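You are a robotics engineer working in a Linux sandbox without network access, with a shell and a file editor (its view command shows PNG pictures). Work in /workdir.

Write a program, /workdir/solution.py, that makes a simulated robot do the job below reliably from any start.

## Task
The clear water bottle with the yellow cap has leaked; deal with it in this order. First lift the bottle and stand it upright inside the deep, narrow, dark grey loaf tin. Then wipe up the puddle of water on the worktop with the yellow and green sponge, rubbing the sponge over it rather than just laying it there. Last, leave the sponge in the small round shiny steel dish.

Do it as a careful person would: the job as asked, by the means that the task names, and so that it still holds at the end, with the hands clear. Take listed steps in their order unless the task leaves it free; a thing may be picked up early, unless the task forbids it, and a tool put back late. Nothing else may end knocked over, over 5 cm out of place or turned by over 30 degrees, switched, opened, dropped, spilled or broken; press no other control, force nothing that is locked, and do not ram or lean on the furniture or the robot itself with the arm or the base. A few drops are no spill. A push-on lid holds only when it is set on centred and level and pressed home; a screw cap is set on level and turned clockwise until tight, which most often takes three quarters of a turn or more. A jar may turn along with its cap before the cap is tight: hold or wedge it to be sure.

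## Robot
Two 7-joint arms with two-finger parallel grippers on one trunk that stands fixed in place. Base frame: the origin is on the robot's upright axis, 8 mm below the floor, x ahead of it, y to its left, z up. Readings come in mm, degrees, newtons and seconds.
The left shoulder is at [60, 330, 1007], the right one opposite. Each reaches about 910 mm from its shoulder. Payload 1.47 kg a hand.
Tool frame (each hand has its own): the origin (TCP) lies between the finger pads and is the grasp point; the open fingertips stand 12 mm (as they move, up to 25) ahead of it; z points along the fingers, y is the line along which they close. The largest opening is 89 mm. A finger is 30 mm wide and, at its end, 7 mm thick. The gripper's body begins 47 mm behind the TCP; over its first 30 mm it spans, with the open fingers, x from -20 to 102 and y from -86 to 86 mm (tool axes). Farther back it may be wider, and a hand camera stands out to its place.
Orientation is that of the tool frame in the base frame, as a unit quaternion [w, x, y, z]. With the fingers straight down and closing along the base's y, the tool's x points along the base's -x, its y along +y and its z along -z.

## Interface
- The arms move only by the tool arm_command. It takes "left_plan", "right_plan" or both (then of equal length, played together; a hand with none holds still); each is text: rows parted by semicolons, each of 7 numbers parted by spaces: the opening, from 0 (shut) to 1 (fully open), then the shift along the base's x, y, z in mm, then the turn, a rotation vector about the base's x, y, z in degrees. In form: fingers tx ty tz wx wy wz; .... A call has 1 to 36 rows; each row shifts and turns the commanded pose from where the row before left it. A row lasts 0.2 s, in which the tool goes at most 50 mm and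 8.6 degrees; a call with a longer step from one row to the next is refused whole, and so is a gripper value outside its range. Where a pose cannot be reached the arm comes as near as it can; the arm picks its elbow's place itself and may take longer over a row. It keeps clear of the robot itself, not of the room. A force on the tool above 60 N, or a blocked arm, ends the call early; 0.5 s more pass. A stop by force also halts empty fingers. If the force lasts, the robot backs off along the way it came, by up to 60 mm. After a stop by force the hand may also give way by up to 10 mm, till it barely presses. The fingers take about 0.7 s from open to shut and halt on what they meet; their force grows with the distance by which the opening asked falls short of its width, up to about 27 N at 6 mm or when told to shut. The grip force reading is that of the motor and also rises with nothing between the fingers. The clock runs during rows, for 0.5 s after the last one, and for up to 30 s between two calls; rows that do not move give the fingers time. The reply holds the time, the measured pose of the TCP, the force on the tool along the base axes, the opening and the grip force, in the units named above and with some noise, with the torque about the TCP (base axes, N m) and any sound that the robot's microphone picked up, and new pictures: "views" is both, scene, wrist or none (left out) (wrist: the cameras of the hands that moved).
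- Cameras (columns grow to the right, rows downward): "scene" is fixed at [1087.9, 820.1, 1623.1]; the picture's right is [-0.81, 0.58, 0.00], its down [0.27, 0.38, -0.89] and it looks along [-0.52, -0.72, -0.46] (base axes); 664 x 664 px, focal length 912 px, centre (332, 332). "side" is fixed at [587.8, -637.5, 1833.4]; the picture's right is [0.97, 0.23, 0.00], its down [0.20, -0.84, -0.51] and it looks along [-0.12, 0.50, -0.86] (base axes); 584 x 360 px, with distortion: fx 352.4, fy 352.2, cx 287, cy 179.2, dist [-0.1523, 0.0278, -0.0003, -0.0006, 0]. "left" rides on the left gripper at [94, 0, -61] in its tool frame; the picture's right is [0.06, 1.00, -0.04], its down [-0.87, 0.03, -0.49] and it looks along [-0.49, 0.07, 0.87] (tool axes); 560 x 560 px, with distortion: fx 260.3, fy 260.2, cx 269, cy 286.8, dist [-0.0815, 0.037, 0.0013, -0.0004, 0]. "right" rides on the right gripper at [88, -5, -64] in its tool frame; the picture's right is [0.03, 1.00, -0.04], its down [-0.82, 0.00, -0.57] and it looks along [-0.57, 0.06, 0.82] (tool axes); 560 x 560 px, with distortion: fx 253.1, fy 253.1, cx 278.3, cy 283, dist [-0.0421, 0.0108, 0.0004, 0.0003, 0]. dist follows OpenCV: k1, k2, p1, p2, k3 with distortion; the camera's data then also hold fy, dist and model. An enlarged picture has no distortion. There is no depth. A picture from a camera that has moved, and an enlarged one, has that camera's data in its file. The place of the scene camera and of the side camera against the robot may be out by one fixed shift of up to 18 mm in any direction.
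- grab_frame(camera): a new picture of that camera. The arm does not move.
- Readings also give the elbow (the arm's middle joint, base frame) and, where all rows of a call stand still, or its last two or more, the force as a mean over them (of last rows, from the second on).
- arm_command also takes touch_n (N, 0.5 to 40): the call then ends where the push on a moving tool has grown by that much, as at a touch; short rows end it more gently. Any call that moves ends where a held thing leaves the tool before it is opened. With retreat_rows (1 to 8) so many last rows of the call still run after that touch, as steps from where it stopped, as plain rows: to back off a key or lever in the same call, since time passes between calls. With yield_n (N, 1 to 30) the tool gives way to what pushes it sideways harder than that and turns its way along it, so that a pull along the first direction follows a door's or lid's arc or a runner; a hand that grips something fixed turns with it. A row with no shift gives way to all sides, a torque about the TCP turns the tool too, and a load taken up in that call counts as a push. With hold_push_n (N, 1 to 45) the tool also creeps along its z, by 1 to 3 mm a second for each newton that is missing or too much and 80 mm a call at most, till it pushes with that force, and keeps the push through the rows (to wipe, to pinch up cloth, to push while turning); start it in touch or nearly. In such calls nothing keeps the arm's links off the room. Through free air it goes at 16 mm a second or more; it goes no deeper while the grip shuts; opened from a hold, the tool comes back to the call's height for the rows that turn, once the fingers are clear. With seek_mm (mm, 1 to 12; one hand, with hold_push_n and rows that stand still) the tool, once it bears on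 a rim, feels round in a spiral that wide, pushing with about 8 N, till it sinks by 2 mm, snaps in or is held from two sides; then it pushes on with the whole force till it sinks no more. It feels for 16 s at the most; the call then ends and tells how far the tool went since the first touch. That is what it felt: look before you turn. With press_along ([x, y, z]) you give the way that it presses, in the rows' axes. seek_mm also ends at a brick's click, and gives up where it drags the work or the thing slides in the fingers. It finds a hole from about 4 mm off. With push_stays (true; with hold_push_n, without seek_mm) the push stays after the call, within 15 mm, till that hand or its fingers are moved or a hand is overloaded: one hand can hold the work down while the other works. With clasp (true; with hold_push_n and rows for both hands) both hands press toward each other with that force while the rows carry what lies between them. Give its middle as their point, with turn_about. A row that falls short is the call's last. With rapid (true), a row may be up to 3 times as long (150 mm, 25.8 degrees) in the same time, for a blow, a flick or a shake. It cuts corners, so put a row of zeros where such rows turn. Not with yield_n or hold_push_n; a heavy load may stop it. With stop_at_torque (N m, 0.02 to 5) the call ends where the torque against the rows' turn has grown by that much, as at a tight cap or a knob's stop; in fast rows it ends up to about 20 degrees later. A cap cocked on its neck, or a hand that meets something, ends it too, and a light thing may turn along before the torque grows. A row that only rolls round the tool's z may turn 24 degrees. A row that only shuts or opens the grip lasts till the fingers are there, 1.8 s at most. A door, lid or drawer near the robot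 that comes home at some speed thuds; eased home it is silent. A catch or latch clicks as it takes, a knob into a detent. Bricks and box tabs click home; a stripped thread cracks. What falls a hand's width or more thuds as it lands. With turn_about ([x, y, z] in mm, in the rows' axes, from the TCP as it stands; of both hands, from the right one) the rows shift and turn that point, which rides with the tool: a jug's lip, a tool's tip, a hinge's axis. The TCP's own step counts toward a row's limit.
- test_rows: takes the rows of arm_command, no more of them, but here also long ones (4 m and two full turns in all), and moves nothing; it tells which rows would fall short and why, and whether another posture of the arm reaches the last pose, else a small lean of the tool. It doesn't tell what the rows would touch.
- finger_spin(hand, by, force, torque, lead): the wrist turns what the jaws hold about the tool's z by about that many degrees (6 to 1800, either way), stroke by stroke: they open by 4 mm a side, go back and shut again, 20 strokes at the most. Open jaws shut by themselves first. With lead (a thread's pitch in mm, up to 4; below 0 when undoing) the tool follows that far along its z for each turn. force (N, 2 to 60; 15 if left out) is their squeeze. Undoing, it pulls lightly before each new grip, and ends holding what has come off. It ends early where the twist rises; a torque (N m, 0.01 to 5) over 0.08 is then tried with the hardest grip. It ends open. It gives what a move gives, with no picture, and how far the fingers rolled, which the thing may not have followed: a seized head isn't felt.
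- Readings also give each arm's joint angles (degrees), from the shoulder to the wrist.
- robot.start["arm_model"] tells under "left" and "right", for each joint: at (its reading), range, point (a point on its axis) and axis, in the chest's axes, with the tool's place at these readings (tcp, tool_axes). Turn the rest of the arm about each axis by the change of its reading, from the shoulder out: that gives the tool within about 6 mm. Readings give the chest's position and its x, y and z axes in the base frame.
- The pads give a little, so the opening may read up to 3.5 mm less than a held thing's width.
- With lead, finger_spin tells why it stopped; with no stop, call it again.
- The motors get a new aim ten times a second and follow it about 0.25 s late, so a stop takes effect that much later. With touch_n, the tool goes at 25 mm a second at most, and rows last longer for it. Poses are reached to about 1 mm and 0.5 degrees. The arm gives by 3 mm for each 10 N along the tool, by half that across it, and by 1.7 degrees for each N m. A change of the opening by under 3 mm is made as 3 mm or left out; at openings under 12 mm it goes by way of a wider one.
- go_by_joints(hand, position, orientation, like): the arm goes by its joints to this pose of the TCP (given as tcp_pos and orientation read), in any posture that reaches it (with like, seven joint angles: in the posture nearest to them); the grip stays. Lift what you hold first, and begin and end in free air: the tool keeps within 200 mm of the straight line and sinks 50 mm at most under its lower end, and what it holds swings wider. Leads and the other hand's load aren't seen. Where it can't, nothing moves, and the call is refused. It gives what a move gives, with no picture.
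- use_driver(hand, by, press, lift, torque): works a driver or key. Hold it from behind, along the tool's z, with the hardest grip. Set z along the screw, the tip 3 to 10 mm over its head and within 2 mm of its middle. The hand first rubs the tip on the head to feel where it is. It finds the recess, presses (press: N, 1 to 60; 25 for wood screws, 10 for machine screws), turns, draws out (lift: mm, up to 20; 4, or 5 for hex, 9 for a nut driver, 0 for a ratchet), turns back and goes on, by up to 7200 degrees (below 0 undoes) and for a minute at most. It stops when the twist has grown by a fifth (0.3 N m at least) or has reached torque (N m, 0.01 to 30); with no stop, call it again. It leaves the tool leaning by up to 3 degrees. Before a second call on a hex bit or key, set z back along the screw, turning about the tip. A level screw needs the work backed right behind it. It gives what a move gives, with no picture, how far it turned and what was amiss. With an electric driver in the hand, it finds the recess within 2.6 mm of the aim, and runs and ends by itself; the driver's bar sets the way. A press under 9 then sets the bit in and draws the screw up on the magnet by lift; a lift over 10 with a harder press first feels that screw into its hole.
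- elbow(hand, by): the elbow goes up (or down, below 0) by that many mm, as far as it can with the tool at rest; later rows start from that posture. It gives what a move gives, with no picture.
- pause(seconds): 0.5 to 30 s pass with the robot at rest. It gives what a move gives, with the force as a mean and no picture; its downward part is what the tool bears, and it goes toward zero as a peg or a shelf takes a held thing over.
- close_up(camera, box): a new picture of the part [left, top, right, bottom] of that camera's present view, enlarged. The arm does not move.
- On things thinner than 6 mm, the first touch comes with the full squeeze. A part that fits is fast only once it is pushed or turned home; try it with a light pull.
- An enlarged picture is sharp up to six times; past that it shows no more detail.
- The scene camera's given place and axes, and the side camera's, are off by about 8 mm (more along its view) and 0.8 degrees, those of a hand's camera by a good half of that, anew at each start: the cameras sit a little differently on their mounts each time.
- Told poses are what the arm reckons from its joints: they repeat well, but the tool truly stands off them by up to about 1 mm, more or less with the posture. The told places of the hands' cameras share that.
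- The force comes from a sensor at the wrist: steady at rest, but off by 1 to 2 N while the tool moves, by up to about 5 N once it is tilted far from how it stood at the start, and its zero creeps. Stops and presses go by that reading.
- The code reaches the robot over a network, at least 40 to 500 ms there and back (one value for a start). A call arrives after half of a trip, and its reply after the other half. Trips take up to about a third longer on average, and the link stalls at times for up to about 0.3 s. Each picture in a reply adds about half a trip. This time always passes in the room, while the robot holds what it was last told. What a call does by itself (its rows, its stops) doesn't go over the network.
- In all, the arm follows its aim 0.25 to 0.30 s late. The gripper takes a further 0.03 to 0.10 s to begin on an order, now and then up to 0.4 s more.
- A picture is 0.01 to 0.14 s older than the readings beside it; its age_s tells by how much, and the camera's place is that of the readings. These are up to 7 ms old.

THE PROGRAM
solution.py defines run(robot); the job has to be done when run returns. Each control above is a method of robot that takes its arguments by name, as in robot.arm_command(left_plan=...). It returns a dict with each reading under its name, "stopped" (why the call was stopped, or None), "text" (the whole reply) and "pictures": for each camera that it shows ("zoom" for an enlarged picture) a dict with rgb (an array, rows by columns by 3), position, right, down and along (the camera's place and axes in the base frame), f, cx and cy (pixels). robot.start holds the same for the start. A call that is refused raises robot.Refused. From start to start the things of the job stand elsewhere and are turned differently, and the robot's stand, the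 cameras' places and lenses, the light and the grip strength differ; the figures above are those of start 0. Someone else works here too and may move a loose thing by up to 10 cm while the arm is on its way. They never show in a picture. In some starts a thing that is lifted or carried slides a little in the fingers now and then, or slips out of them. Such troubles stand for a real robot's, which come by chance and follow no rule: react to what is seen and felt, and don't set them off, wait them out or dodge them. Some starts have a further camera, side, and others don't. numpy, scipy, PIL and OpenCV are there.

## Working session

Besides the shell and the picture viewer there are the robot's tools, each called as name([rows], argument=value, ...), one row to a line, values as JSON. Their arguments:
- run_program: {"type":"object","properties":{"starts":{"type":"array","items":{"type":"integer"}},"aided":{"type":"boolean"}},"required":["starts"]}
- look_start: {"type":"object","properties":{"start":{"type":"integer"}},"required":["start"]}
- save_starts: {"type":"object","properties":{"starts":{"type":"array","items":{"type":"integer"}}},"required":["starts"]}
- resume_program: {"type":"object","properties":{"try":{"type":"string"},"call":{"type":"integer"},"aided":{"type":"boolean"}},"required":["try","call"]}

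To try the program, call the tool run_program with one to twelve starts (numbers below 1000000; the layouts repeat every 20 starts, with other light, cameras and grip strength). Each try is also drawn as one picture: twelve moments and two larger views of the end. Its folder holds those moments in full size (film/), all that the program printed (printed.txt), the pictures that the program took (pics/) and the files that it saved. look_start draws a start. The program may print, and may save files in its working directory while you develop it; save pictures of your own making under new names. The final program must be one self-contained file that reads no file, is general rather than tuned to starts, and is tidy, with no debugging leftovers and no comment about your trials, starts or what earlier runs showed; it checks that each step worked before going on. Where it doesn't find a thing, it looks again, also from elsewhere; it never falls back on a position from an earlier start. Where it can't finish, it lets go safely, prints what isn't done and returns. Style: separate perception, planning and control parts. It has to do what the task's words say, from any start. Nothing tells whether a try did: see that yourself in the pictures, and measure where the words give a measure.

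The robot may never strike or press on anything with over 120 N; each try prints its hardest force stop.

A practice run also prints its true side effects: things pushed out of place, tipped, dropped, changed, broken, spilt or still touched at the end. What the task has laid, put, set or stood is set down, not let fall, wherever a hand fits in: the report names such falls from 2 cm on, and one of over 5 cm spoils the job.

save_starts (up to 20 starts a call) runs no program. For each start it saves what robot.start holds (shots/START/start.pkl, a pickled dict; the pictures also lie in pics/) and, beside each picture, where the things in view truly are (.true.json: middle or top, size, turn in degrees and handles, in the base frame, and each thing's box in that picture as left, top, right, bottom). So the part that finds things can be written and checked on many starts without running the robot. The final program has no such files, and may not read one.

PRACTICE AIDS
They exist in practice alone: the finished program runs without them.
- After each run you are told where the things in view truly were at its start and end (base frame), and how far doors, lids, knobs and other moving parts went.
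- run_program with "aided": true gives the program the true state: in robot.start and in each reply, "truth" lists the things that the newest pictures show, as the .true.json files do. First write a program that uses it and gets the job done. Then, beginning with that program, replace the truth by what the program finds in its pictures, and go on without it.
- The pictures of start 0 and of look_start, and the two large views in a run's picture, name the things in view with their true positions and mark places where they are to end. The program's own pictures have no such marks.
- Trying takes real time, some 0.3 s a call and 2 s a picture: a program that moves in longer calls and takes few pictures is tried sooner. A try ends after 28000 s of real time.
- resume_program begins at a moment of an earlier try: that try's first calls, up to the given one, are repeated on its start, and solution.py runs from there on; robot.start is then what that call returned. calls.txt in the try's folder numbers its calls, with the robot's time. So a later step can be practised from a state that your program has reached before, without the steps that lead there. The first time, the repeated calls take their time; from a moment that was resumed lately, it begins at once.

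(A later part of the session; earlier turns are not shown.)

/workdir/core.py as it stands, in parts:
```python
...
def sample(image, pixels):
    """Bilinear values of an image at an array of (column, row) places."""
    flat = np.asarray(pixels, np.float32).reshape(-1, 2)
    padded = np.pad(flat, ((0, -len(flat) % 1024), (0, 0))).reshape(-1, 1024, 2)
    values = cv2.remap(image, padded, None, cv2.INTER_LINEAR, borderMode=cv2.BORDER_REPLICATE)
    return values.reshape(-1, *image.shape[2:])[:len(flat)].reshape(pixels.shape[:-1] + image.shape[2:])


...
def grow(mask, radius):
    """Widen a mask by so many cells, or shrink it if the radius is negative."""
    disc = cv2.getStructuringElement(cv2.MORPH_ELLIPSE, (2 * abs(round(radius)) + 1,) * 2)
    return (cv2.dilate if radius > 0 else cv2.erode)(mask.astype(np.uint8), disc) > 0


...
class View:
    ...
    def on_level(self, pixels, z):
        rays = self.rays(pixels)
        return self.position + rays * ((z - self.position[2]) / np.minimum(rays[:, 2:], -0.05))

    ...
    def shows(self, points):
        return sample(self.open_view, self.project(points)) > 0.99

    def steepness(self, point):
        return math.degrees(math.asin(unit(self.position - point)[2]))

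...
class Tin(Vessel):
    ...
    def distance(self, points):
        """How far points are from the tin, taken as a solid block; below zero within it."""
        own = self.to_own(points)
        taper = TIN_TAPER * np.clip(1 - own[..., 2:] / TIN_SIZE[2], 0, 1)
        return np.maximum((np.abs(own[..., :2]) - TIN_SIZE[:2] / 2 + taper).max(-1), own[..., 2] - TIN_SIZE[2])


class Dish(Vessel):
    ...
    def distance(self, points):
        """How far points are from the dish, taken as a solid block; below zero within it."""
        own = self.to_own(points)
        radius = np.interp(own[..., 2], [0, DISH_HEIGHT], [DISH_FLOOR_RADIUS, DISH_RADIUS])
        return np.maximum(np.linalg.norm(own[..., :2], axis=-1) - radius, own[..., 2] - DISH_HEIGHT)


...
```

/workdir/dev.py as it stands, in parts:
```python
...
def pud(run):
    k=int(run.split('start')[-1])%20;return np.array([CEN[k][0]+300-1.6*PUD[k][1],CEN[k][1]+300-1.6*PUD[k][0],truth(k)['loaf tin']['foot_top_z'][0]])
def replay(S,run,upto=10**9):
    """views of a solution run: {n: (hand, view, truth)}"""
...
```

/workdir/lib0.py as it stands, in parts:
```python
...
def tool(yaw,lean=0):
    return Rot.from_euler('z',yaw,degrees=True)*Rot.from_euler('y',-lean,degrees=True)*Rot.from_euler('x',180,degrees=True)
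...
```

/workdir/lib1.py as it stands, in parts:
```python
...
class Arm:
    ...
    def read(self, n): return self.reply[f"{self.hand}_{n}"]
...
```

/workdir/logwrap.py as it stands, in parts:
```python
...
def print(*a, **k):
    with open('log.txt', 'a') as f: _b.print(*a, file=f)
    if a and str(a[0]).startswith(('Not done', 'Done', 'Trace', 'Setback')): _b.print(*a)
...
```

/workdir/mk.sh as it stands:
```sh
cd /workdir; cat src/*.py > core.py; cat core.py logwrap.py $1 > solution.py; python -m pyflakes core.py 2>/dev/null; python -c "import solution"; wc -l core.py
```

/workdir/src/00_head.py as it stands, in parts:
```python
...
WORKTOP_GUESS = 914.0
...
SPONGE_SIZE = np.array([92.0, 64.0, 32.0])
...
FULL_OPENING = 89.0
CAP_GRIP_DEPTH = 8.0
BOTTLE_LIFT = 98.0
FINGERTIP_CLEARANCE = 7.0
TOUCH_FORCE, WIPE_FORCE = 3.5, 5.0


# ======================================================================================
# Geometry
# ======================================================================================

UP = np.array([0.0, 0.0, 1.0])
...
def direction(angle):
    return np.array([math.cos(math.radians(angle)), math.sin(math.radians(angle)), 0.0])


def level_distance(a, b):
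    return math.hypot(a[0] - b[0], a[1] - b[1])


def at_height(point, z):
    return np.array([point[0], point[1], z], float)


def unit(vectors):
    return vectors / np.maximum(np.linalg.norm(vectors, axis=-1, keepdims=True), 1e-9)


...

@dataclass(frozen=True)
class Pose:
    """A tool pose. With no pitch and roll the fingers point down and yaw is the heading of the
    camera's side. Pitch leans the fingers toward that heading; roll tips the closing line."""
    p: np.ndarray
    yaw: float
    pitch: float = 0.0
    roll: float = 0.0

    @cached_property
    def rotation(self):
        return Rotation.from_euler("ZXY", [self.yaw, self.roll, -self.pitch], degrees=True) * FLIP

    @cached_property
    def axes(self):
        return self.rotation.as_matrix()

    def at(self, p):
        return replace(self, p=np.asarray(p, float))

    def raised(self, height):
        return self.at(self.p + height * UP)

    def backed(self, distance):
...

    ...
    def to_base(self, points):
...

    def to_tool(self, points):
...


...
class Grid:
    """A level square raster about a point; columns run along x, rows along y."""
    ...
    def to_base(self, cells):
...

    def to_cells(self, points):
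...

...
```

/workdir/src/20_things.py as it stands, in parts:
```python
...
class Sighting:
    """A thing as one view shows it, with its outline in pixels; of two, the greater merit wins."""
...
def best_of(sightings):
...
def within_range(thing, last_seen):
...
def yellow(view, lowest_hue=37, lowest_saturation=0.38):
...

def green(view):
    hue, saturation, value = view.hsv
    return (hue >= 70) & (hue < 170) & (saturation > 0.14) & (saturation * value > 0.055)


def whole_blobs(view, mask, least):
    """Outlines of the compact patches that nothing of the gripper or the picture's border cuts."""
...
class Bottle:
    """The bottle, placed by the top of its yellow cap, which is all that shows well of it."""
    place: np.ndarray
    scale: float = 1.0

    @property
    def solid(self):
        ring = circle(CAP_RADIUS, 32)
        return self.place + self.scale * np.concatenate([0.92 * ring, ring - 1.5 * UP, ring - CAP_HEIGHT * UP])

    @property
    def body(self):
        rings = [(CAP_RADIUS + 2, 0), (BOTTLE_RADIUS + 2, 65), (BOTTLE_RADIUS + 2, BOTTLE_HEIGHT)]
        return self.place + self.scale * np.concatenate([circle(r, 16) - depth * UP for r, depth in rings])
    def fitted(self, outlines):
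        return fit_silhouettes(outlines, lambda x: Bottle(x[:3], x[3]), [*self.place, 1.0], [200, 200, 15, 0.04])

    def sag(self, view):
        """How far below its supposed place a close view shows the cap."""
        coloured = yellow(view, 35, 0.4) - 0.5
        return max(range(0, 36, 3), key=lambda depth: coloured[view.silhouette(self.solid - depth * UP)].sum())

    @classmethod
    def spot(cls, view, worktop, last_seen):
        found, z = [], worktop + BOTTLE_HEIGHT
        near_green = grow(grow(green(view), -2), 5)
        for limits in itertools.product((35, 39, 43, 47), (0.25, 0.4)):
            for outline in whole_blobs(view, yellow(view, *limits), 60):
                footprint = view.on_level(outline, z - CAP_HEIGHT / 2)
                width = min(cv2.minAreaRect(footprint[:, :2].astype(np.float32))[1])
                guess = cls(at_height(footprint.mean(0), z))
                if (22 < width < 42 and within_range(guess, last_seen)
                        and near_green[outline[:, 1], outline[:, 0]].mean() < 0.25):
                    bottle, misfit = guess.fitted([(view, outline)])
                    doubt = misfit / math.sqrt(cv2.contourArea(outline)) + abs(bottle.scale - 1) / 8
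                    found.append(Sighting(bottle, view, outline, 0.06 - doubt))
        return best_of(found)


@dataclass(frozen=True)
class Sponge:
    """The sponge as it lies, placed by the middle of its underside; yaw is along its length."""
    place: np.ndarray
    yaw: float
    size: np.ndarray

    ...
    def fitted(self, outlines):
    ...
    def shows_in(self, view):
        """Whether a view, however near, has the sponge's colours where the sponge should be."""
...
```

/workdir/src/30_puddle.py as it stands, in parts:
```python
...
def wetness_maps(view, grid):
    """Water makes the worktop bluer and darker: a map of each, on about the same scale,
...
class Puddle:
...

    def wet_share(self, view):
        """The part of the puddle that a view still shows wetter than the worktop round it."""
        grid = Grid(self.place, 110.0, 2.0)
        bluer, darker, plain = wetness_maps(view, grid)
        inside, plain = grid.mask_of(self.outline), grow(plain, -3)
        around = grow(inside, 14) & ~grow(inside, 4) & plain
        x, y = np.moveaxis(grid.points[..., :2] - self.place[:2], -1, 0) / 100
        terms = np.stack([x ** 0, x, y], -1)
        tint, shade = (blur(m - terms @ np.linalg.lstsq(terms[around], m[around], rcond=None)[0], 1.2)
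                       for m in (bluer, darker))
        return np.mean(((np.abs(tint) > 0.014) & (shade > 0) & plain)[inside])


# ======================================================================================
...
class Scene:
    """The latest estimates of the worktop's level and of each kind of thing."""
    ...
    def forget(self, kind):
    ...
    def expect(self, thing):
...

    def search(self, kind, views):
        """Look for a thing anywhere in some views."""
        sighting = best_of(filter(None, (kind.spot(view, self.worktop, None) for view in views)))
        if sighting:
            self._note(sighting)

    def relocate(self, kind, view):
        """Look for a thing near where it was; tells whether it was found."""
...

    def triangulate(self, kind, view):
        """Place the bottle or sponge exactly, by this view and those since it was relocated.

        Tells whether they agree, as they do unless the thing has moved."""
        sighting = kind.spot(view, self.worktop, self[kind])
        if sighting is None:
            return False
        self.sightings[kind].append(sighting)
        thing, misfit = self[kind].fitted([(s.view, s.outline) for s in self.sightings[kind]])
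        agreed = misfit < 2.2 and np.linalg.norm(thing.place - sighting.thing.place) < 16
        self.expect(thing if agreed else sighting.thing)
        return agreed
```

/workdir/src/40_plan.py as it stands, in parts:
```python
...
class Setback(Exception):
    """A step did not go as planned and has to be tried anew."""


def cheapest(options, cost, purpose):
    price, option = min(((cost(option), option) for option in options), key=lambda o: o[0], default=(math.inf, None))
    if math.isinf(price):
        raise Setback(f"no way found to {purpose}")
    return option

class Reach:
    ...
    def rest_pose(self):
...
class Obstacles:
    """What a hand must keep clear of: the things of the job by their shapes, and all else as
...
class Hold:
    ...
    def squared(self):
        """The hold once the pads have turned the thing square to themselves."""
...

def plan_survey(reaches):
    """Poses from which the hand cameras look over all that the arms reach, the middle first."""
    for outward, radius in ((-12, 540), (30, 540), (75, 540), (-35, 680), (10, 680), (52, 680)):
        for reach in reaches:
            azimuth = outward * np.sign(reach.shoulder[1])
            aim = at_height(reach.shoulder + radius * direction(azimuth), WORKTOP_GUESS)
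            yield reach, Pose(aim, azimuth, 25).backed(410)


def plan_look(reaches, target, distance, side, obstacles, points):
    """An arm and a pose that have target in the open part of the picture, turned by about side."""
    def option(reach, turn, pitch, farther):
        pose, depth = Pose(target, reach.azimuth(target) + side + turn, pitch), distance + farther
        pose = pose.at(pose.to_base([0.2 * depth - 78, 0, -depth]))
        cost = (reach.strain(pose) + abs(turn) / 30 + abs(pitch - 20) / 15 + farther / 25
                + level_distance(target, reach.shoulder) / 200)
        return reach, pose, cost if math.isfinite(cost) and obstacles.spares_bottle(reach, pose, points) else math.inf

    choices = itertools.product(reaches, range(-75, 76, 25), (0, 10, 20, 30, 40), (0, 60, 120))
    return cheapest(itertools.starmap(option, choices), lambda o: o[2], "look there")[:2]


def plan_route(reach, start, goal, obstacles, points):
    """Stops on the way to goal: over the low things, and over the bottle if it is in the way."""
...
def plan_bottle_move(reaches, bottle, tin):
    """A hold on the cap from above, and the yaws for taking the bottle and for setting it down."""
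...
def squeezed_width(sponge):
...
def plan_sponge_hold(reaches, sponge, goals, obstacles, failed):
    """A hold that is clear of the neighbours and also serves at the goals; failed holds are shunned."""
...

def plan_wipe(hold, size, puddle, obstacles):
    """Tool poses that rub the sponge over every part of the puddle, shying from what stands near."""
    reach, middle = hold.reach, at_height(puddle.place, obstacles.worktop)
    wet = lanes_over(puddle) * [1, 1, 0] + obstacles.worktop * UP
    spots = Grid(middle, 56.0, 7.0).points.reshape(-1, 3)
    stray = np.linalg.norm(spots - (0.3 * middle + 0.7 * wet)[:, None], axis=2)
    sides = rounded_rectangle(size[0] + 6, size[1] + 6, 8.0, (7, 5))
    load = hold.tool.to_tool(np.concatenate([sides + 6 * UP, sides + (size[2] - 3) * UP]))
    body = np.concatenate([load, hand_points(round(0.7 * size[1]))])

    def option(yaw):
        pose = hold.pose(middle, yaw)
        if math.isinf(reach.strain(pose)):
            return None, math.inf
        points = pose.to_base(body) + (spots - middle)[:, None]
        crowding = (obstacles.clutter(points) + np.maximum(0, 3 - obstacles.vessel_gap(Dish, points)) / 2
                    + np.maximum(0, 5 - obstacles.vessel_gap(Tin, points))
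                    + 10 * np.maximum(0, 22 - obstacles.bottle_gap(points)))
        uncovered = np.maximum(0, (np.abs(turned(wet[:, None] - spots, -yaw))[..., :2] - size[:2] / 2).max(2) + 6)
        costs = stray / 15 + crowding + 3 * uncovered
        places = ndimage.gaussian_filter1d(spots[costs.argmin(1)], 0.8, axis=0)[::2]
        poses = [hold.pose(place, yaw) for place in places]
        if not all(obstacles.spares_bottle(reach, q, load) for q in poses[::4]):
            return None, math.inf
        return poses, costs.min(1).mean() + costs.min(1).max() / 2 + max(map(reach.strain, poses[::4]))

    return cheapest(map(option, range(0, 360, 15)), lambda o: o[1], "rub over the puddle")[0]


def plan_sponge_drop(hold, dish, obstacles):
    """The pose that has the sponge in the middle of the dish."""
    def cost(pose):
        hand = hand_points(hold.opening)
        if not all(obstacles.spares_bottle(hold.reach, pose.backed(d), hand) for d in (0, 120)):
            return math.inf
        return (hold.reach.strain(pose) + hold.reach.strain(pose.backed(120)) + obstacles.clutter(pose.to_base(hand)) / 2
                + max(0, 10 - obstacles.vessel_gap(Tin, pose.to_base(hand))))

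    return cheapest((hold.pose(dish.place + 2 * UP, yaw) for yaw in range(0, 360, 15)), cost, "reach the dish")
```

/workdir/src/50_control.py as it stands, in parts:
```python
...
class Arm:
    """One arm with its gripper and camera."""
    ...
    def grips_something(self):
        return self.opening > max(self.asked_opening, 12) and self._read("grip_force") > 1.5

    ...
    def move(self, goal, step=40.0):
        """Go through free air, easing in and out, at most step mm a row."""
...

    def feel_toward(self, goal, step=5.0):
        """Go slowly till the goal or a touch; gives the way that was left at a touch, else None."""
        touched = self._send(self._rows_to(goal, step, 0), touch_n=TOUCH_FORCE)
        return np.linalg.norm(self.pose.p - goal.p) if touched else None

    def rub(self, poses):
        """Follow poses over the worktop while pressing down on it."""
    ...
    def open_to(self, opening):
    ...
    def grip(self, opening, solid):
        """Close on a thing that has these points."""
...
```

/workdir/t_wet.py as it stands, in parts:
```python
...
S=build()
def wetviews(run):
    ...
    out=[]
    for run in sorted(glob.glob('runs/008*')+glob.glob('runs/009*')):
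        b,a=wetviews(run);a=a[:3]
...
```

```bash
cd /workdir && export OMP_NUM_THREADS=1 OPENBLAS_NUM_THREADS=1; cp -r src src_v1; cat > ed.py <<'E'
def sub(f,a,b):
    s=open('/workdir/src/'+f).read()
    assert s.count(a)==1,(f,s.count(a),a[:60])
    open('/workdir/src/'+f,'w').write(s.replace(a,b))
def between(f,a,b,new):
    s=open('/workdir/src/'+f).read()
    i=s.index(a);j=s.index(b,i+1) if b else len(s)
    open('/workdir/src/'+f,'w').write(s[:i]+new+s[j:])
E
python - <<'E'
from ed import *
between('30_puddle.py','    def wet_share','\n\n# =====','''    def wet_share(self, view):
        """The part of the outline at which a view shows a step from wet to dry, or is blocked.
        A shadow, being soft, makes no such step."""
        grid = Grid(self.place, 110.0, 2.0)
        *maps, plain = wetness_maps(view, grid)
        cells = grid.to_cells(self.outline)
        across = cells + np.arange(-8, 9)[:, None, None] * unit(cells - cells.mean(0))
        clear = sample(grow(plain, -2).astype(np.float32), across) > 0.99
        profiles = ndimage.uniform_filter1d([sample(m, across) for m in maps], 7, mode="wrap")
        falls = profiles[:, :-4] - profiles[:, 4:]
        steps = (falls[:, 4:9] - np.maximum(0, np.maximum(falls[:, :5], falls[:, 8:]))).max((0, 1))
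        return np.mean((steps > 0.012) & clear.all(0)) + max(0.0, 0.6 - clear.all(0).mean())
''')
sub('30_puddle.py','''    def search(self, kind, views):''','''    def set_worktop(self, level):
        """Take the measured level, and place anew what was placed by the guess."""
        self.worktop = level
        for kind in (Tin, Dish, Puddle):
            if kind in self:
                self.relocate(kind, self.sightings[kind][-1].view)

    def search(self, kind, views):''')
sub('30_puddle.py','''    def triangulate(self''','''    def stands(self, kind, view):
        """Whether a view, however little it shows of a vessel, bears out that it has not moved."""
        sighting = kind.spot(view, self.worktop, self[kind])
        if sighting is None:
            return self[kind].shows_in(view)
        return level_distance(sighting.thing.place, self[kind].place) < 12

    def triangulate(self''')
between('20_things.py','''    @classmethod
    def spot(cls, view, worktop, last_seen):
        found, greens''',None,'''    @classmethod
    def sightings_in(cls, view, mask, worktop, last_seen):
        for outline in whole_blobs(view, grow(grow(mask, 1), -1), 250):
            footprint = view.on_level(outline, worktop + SPONGE_SIZE[2])[:, :2].astype(np.float32)
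            centre, sides, angle = cv2.minAreaRect(footprint)
            flat = cls(at_height(centre, worktop), angle + 90 * (sides[0] < sides[1]), SPONGE_SIZE)
            if not (25 < min(sides) < 115 and 70 < max(sides) < 150 and within_range(flat, last_seen)):
                continue
            patch = cv2.fillPoly(np.zeros(mask.shape, np.uint8), [outline], 1) > 0
            on_edge = replace(flat, size=SPONGE_SIZE[[0, 2, 1]])
            for guess in (flat, replace(flat, yaw=flat.yaw + 90), on_edge):
                sponge, misfit = guess.fitted([(view, outline)])
                doubt = (misfit / math.sqrt(patch.sum()) + np.abs(sponge.size - guess.size).sum() / 1200
                         + 0.01 * (guess is on_edge) + 0.012 * (green(view)[patch].mean() < 0.1))
                yield Sighting(sponge, view, outline, 0.035 - doubt)

    @classmethod
    def spot(cls, view, worktop, last_seen):
        """By both its colours or, where steel mirrors the yellow, by the green alone."""
        both = (cls.sightings_in(view, green(view) | yellow(view, hue), worktop, last_seen) for hue in (38, 45))
        return best_of(itertools.chain(*both)) or best_of(cls.sightings_in(view, green(view, 85), worktop, last_seen))

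''')
sub('20_things.py','''def green(view):
    hue, saturation, value = view.hsv
    return (hue >= 70)''','''def green(view, lowest_hue=70):
    hue, saturation, value = view.hsv
    return (hue >= lowest_hue)''')
sub('50_control.py','self.opening > max(self.asked_opening, 12) and','self.opening > 12 and')
between('40_plan.py','def plan_survey','\n\ndef plan_look','''def plan_overview(reach, outward, radius):
    """A pose from which the hand camera looks over one part of what the arm reaches."""
    azimuth = outward * np.sign(reach.shoulder[1])
    return Pose(at_height(reach.shoulder + radius * direction(azimuth), WORKTOP_GUESS), azimuth, 25).backed(410)
''')
sub('00_head.py','TOUCH_FORCE, WIPE_FORCE = 3.5, 5.0\n','''TOUCH_FORCE, WIPE_FORCE = 3.5, 5.0
WIPE_ROUNDS = 3
ATTEMPTS = 6

# Where the cameras look for things: the angle outward from straight ahead of a shoulder, and the distance.
OVERVIEWS = (-12, 540), (-35, 680), (30, 540), (75, 540), (10, 680), (52, 680)
''')
E
cat > src/60_job.py <<'E'

# ======================================================================================
# The job
# ======================================================================================

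class Job:
    """The three steps. Each begins from whatever state it finds and raises Setback if it fails."""

    def __init__(self, robot):
        self.robot, self.scene = robot, Scene()
        self.arms = {hand: Arm(robot, hand) for hand in ("left", "right")}
        self.arm = self.arms["right"]
        self.overviews = itertools.cycle(OVERVIEWS)
        self.grasp = None
        self.failed_grasps = []
        self.wiping_begun = False

    # ---- Moving about and looking

    @property
    def reaches(self):
        """The arms that may move now."""
        return [arm.reach for arm in self.arms.values() if arm is self.arm or self.arm.load is None]

    def travel(self, reach, goal):
        """Bring an arm to a pose; the other one makes room first."""
        for arm in self.arms.values():
            if arm.reach is not reach and level_distance(arm.pose.p, arm.reach.rest_pose.p) > 20:
                arm.follow(plan_route(arm.reach, arm.pose, arm.reach.rest_pose, Obstacles(self.scene), arm.points))
        self.arm = self.arms[reach.hand]
        self.arm.follow(plan_route(reach, self.arm.pose, goal, Obstacles(self.scene), self.arm.points))

    def look(self):
        self.scene.views.append(self.arm.look())
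        return self.scene.views[-1]

    def look_from(self, reach, pose):
        self.travel(reach, pose)
        return self.look()

    def look_at(self, target, distance, side=0, reach=None):
        reaches = [reach] if reach else self.reaches
        return self.look_from(*plan_look(reaches, target, distance, side, Obstacles(self.scene), self.arm.points))

    def survey(self, *kinds):
        """Look over the worktop, from ever new places, till each of these things has been seen."""
        overviews = itertools.islice(self.overviews, len(OVERVIEWS))
        while missing := [kind for kind in kinds if kind not in self.scene]:
            overview = next(overviews, None)
            if overview is None:
                raise Setback(f"the {missing[0].__name__.lower()} is nowhere to be seen")
            reaches = sorted(self.reaches, key=lambda reach: reach is not self.arm.reach)
            views = [self.look_from(reach, plan_overview(reach, *overview)) for reach in reaches]
            for kind in (Bottle, Tin, Sponge, Puddle, Dish):
                if kind not in self.scene:
                    self.scene.search(kind, views)

    def look_closely(self, kind, distance, reach=None):
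        """Place a thing anew from close by, from other sides too if need be; tells whether it was there."""
        self.survey(kind)
        return any(self.scene.relocate(kind, self.look_at(self.scene[kind].place, distance + farther, side, reach))
                   for side, farther in ((0, 0), (60, 70), (-60, 70)))

    def inspect(self, kind, distance, reach=None):
        if not self.look_closely(kind, distance, reach):
            self.scene.forget(kind)
            raise Moved(kind)
        return self.scene[kind]

    def confirm(self, kind, view):
        if not self.scene.triangulate(kind, view):
            raise Moved(kind)
        return self.scene[kind]

    # ---- Letting go

    def release(self):
        """Open the hand and lift it clear; what it held is now to be looked for below it."""
        grasp, self.grasp = self.grasp, None
        self.scene.expect(grasp.thing_below(self.arm.pose))
        self.arm.open_to(grasp.hold.opening)
        self.arm.move(self.arm.pose.raised(50), 15.0)

    def free_the_hand(self):
        """Put what is still held back where it was taken."""
        if self.arm.load is not None:
            above = self.grasp.pose.raised(BOTTLE_LIFT)
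            self.arm.move(self.arm.pose.at(at_height(self.arm.pose.p, above.p[2])), 16.0)
            self.travel(self.arm.reach, above)
            self.arm.feel_toward(self.grasp.pose.raised(-10), 3.5)
        if self.grasp:
            self.release()
        self.arm.open_to(FULL_OPENING)

    # ---- The bottle

    def take_bottle(self):
        """Grip the cap from above and lift; gives the yaw for setting the bottle down."""
        self.free_the_hand()
        self.survey(Bottle, Tin)
        reach = plan_bottle_move(self.reaches, self.scene[Bottle], self.scene[Tin])[0].reach
        tin, bottle = self.inspect(Tin, 290, reach), self.inspect(Bottle, 130, reach)
        hold, yaw, final_yaw = plan_bottle_move([reach], bottle, tin)
        self.arm.move(hold.pose(bottle.place, yaw).backed(65))
        self.grasp = Grasp(self.confirm(Bottle, self.look()), hold, yaw)
        if self.arm.feel_toward(self.grasp.pose):
            raise Setback("the fingers met something on their way to the cap")
        self.grasp = Grasp(self.confirm(Bottle, self.look()), hold, yaw)
        self.arm.move(self.grasp.pose, 4.0)
        self.arm.grip(0, self.grasp.thing.body)
        self.arm.move(self.grasp.pose.raised(BOTTLE_LIFT), 18.0)
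        if self.bottle_rise(self.arm.look()) < BOTTLE_LIFT - 14:
            raise Setback("the cap has slid down to the fingertips")
        return final_yaw

    def bottle_rise(self, view):
        """How much higher than at its taking a view shows the held bottle."""
        bottle = Bottle(self.arm.pose.p + CAP_GRIP_DEPTH * UP)
        return bottle.place[2] - bottle.sag(view) - self.grasp.thing.place[2]

    def carry_over_tin(self, yaw):
        """Bring the lifted bottle over the tin, following it if it moves."""
        top, short = self.grasp.thing.place[2] + BOTTLE_LIFT, 0
        for _ in range(5):
            pose = self.grasp.hold.pose(at_height(self.scene[Tin].place - short * direction(yaw), top), yaw)
            self.arm.move(pose, 24.0)
            found = self.scene.relocate(Tin, self.look())
            if found and level_distance(pose.p, self.scene[Tin].place) < 6:
                return
            short = 0 if found else short + 40
        raise Moved(Tin)

    def stand_bottle_in_tin(self):
        self.carry_over_tin(self.take_bottle())
        touched = self.arm.feel_toward(self.arm.pose.raised(-BOTTLE_LIFT - 20), 3.5)
        view = self.look()
        if not self.scene.stands(Tin, view):
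            raise Moved(Tin)
        if not touched or self.bottle_rise(view) > 14:
            raise Setback("the bottle did not come down on the tin's floor")
        self.release()
        self.check_bottle()

    def check_bottle(self):
        bottle, tin = self.inspect(Bottle, 130), self.scene[Tin]
        if not tin.shows_in(self.scene.views[-1]) or tin.distance(at_height(bottle.place, tin.place[2])) > -20:
            raise Setback("the bottle is not in the tin")

    # ---- The sponge

    def measure_sponge(self):
        """Place the sponge by two views; at first that also gives the level of the worktop under it."""
        place, reach = self.inspect(Sponge, 240).place, self.arm.reach
        sponge = self.confirm(Sponge, self.look_at(place, 200, 60 * np.sign(reach.shoulder[1]), reach))
        if not self.wiping_begun:
            self.scene.set_worktop(sponge.place[2])
        return sponge

    def take_sponge(self, *goal_kinds):
        self.free_the_hand()
        sponge = self.measure_sponge()
        goals = [self.scene[kind].place for kind in goal_kinds if kind in self.scene]
        hold = plan_sponge_hold(self.reaches, sponge, goals, Obstacles(self.scene), self.failed_grasps)
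        sponge = self.confirm(Sponge, self.look_from(hold.reach, hold.pose(sponge.place, sponge.yaw).backed(90)))
        self.grasp = Grasp(sponge, hold, sponge.yaw)
        self.arm.open_to(hold.opening)
        self.arm.move(self.grasp.pose.backed(80))
        if (self.arm.feel_toward(self.grasp.pose) or 0) > 5:
            self.failed_grasps.append(self.grasp.pose)
            raise Setback("the hand met something on its way to the sponge")
        if not sponge.shows_in(self.arm.look()):
            raise Moved(Sponge)
        self.arm.grip(squeezed_width(sponge), sponge.solid)
        self.wiping_begun = True
        self.arm.move(self.arm.pose.raised(15), 8.0)

    def hover_over_puddle(self):
        """Bring the sponge over the puddle; gives the poses for one round of rubbing from there."""
        poses = plan_wipe(self.grasp, self.scene[Puddle], Obstacles(self.scene))
        self.travel(self.arm.reach, poses[0].backed(60))
        return poses

    def rub_over_puddle(self):
        poses, view = self.hover_over_puddle(), self.look()
        for kind in (Dish, Tin):
            if not self.scene.stands(kind, view):
                self.look_closely(kind, 200)
                poses = self.hover_over_puddle()
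        left = self.arm.feel_toward(poses[0].backed(12)) or self.arm.feel_toward(poses[0].raised(-15), 3.0)
        if left is None or self.arm.pose.p[2] > poses[0].p[2] + 20:
            self.arm.move(poses[0].backed(60), 15.0)
            self.look_closely(Dish, 200)
            raise Setback("the sponge did not come down on the worktop")
        self.arm.rub(poses * WIPE_ROUNDS)
        self.arm.move(self.arm.pose.raised(15), 8.0)

    def wipe_puddle(self):
        if not self.wiping_begun:
            self.free_the_hand()
            self.inspect(Puddle, 260)
            self.inspect(Dish, 260)
        if self.arm.load is None:
            self.take_sponge(Puddle, Dish)
        self.rub_over_puddle()
        puddle = self.scene[Puddle]
        if all(puddle.wet_share(self.look_at(puddle.place, 210, side)) > 0.04 for side in (0, 60)):
            raise Setback("the worktop is still wet")

    def leave_sponge_in_dish(self):
        if self.arm.load is None:
            self.take_sponge(Dish)
        dish = self.inspect(Dish, 160)
        drop = plan_sponge_drop(self.grasp, dish, Obstacles(self.scene))
        if not self.scene.stands(Dish, self.look_from(self.arm.reach, drop.raised(50))):
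            raise Moved(Dish)
        left = self.arm.feel_toward(drop.raised(-15), 3.0)
        if left is None or left > 35 or not dish.shows_in(self.arm.look()):
            self.arm.move(drop.raised(50), 15.0)
            raise Setback("the sponge did not come down on the dish's floor")
        self.release()
        view = self.look_at(dish.place, 200, 0, self.arm.reach)
        seen = self.scene.relocate(Sponge, view) or self.scene[Sponge].shows_in(view)
        if not (seen and dish.shows_in(view) and level_distance(self.scene[Sponge].place, dish.place) < 22):
            raise Setback("the sponge is not well within the dish")

    # ---- The whole

    def withdraw(self):
        self.free_the_hand()
        self.travel(self.arm.reach, self.arm.reach.rest_pose)

    def persist(self, step, attempts=ATTEMPTS):
        """Try a step till it has worked; tells whether it has."""
        for _ in range(attempts):
            try:
                step()
                return True
            except (Setback, self.robot.Refused) as setback:
                print(f"Setback: {setback}")
        return False

    def run(self):
        steps = {"stand the bottle in the tin": self.stand_bottle_in_tin,
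                 "wipe up the puddle": self.wipe_puddle,
                 "leave the sponge in the dish": self.leave_sponge_in_dish,
                 "see that the bottle still stands in the tin": self.check_bottle}
        undone = list(itertools.dropwhile(lambda name: self.persist(steps[name]), steps))
        if self.wiping_begun and self.arm.load is not None:
            self.persist(self.leave_sponge_in_dish, 2)
        self.persist(self.withdraw)
        print("Not done: " + "; ".join(undone) if undone else "Done.")


def run(robot):
    Job(robot).run()
E
python - <<'E'
from ed import *
sub('40_plan.py','''tried anew."""

''','''tried anew."""


class Moved(Setback):
    def __init__(self, kind):
        super().__init__(f"the {kind.__name__.lower()} is not where it was")

''')
sub('40_plan.py','''def plan_overview(''','''@dataclass(frozen=True)
class Grasp:
    """A thing as it stood when it was taken, and how it was taken."""
    thing: object
    hold: Hold
    yaw: float

    @property
    def pose(self):
        return self.hold.pose(self.thing.place, self.yaw)

    def thing_below(self, pose):
        """The thing carried along to another tool pose, and let down to its old level."""
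        place = pose.to_base(self.pose.to_tool(self.thing.place))
        return replace(self.thing, place=at_height(place, self.thing.place[2]),
                       yaw=self.thing.yaw + pose.yaw - self.pose.yaw)


def plan_overview(''')
sub('20_things.py','''    place: np.ndarray
    scale: float = 1.0
''','''    place: np.ndarray
    scale: float = 1.0
    yaw: float = 0.0
''')
sub('40_plan.py','''def plan_wipe(hold, size, puddle, obstacles):
    """Tool poses that rub the sponge over every part of the puddle, shying from what stands near."""
''','''def plan_wipe(grasp, puddle, obstacles):
    """Tool poses that rub the sponge from the puddle's middle over every part of it and back,
    shying from what stands near."""
    hold, size = grasp.hold.squared(), grasp.thing.size
''')
sub('40_plan.py','(0.3 * middle + 0.7 * wet)','(0.15 * middle + 0.85 * wet)')
sub('40_plan.py','''    return cheapest(map(option, range(0, 360, 15)), lambda o: o[1], "rub over the puddle")[0]
''','''    lanes = cheapest(map(option, range(0, 360, 15)), lambda o: o[1], "rub over the puddle")[0]
    landing = min(lanes, key=lambda pose: level_distance(pose.p, hold.pose(middle, pose.yaw - hold.tool.yaw).p))
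    return [landing, *lanes, *reversed(lanes), landing]
''')
sub('40_plan.py','''def plan_sponge_drop(hold, dish, obstacles):
    """The pose that has the sponge in the middle of the dish."""
''','''def plan_sponge_drop(grasp, dish, obstacles):
    """The pose that has the sponge in the middle of the dish."""
    hold = grasp.hold.squared()

''')
sub('50_control.py','''    def feel_toward(''','''    def follow(self, route):
        for stop in route:
            self.move(stop, 40.0 if self.load is None else 28.0)

    def feel_toward(''')
E
cat >> logwrap.py <<'E'
def _tell(cls, name):
    f = getattr(cls, name)
    def g(self, *a):
        r = f(self, *a); print('   ', type(self).__name__, name, *[x.__name__ for x in a if isinstance(x, type)], r); return r
    setattr(cls, name, g)
for _c, _n in ((Puddle, 'wet_share'), (Scene, 'stands'), (Vessel, 'shows_in'), (Sponge, 'shows_in'), (Job, 'bottle_rise')): _tell(_c, _n)
E
sh mk.sh; cat > t_wet2.py <<'E'
from t_wet import *
for run in sorted(glob.glob('runs/008*')+glob.glob('runs/009*')):
    b,a=wetviews(run);a=a[:3]
    V=replay(S,run,max(a)+20)
    z=pud(run)[2]
    p=S.Puddle.spot(V[b[0]][1],z,S.Puddle(pud(run)[None])).thing
    near=[n for n,(h,v,T) in V.items() if v.shows(p.outline).all() and v.steepness(p.place)>45]
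    print(run,a,'|',*['%s:%.2f'%(n,p.wet_share(V[n][1])) for n in V if n in near or n in a])
    o=[]
    for n,(h,v,T) in V.items():
        if isinstance(n,int) and n>max(a) and v.opening>80:
            c=np.array(T['sponge']['centre']);s=S.Sponge.spot(v,z,S.Sponge(c,0,S.SPONGE_SIZE))
            o.append((n,s and (s.thing.place-c,round(s.merit,3))))
    print('    sponge in dish',o)
E
python t_wet2.py
```

```text
1493 core.py
runs/008_start0 [60] | left:0.76 3:1.00 6:0.96 8:0.95 20:0.98 22:0.97 26:0.94 29:1.00 31:1.00 33:0.93 35:1.00 36:1.00 39:0.99 60:0.05 64:0.00 68:0.00 76:0.00
    sponge in dish [(76, (array([ -0.4,  -0.4, -13.7]), np.float64(0.024)))]
runs/008_start10 [96] | right:1.00 left:1.00 3:0.93 6:1.00 8:1.00 19:1.00 31:1.00 33:1.00 37:1.00 40:1.00 43:1.00 58:0.88 61:0.96 67:1.00 96:0.00
    sponge in dish [(110, (array([ -2.1,  -1.3, -13.1]), np.float64(0.018)))]
runs/009_start1 [84] | right:0.98 left:0.96 3:1.00 6:1.00 8:1.00 20:1.00 22:1.00 26:1.00 29:1.00 32:1.00 47:1.00 50:1.00 53:1.00 55:1.00 60:1.00 61:1.00 84:0.00
    sponge in dish [(98, (array([ -2.4,  -0.2, -12.8]), np.float64(0.028)))]
runs/009_start2 [61] | right:0.51 left:0.82 3:1.00 6:1.00 8:1.00 21:1.00 23:1.00 27:1.00 30:0.89 32:1.00 34:0.86 36:0.99 37:1.00 61:0.02
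    sponge in dish [(77, (array([  1. ,  -0.9, -17.7]), np.float64(0.029))), (79, (array([  1.4,  -0. , -19. ]), np.float64(0.029))), (81, (array([  0.4,  -1.5, -18.9]), np.float64(0.029)))]
runs/009_start3 [61] | right:0.82 3:0.83 6:0.82 8:0.83 19:0.83 21:0.83 25:0.68 28:0.83 31:0.84 61:0.00 64:0.00 67:0.00 75:0.00
    sponge in dish [(75, (array([ -1.4,   0.1, -14.6]), np.float64(0.023)))]
runs/009_start4 [77] | left:1.00 9:0.95 27:1.00 44:1.00 48:1.00 77:0.00
    sponge in dish [(93, (array([  0.6,   0.1, -16.2]), np.float64(0.027)))]
runs/009_start5 [61] | right:1.00 left:1.00 3:0.96 6:1.00 20:1.00 22:0.99 26:0.79 31:1.00 33:0.87 61:0.00
    sponge in dish [(77, (array([ -1.4,  -0.4, -11.7]), np.float64(0.025)))]
runs/009_start6 [59] | right:0.81 left:0.83 3:0.99 6:0.94 8:0.97 19:1.00 21:1.00 25:0.91 29:1.00 31:1.00 33:1.00 35:0.99 36:0.87 59:0.00 73:0.00
    sponge in dish [(73, (array([-1.4, -0.8, -9.4]), np.float64(0.024)))]
runs/009_start7 [80] | right:1.00 left:1.00 3:0.95 6:1.00 8:1.00 19:1.00 21:1.00 25:1.00 28:1.00 30:1.00 34:0.96 35:0.95 49:0.92 51:1.00 53:0.81 55:0.97 56:0.99 80:0.00
    sponge in dish [(94, (array([  0.8,  -0.1, -19.5]), np.float64(0.03))), (96, (array([  0.3,   1.1, -20. ]), np.float64(0.03))), (98, (array([  0.2,  -0.9, -20. ]), np.float64(0.03)))]
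runs/009_start8 [70, 83, 96] | 6:0.73 12:0.70 20:0.54 32:0.73 34:0.75 38:0.39 40:0.66 42:0.74 44:0.65 70:0.00 83:0.00 96:0.00 109:0.00
    sponge in dish []
runs/009_start9 [83] | right:0.86 left:0.96 3:0.95 6:0.93 8:0.93 19:0.95 21:0.94 25:0.94 28:0.96 31:0.80 46:1.00 49:0.92 52:0.99 54:1.00 58:1.00 59:1.00 83:0.00 99:0.00
    sponge in dish [(99, (array([ -1.1,   0.9, -15.2]), np.float64(0.029)))]
```

```bash
cd /workdir && export OMP_NUM_THREADS=1 OPENBLAS_NUM_THREADS=1; python - <<'E'
from ed import *
sub('60_job.py','''    def wipe_puddle(self):
        if not self.wiping_begun:
            self.free_the_hand()
            self.inspect(Puddle, 260)
            self.inspect(Dish, 260)
''','''    def measure_puddle(self):
        """Outline the puddle while it is whole. A clear sighting stands even if something now hides it."""
        if not self.look_closely(Puddle, 260) and self.scene.sightings[Puddle][-1].merit < 0.015:
            self.scene.forget(Puddle)
            raise Moved(Puddle)

    def wipe_puddle(self):
        if not self.wiping_begun:
            self.free_the_hand()
            self.measure_puddle()
            self.inspect(Dish, 260)
''')
E
sh mk.sh
```

```text
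1499 core.py
```

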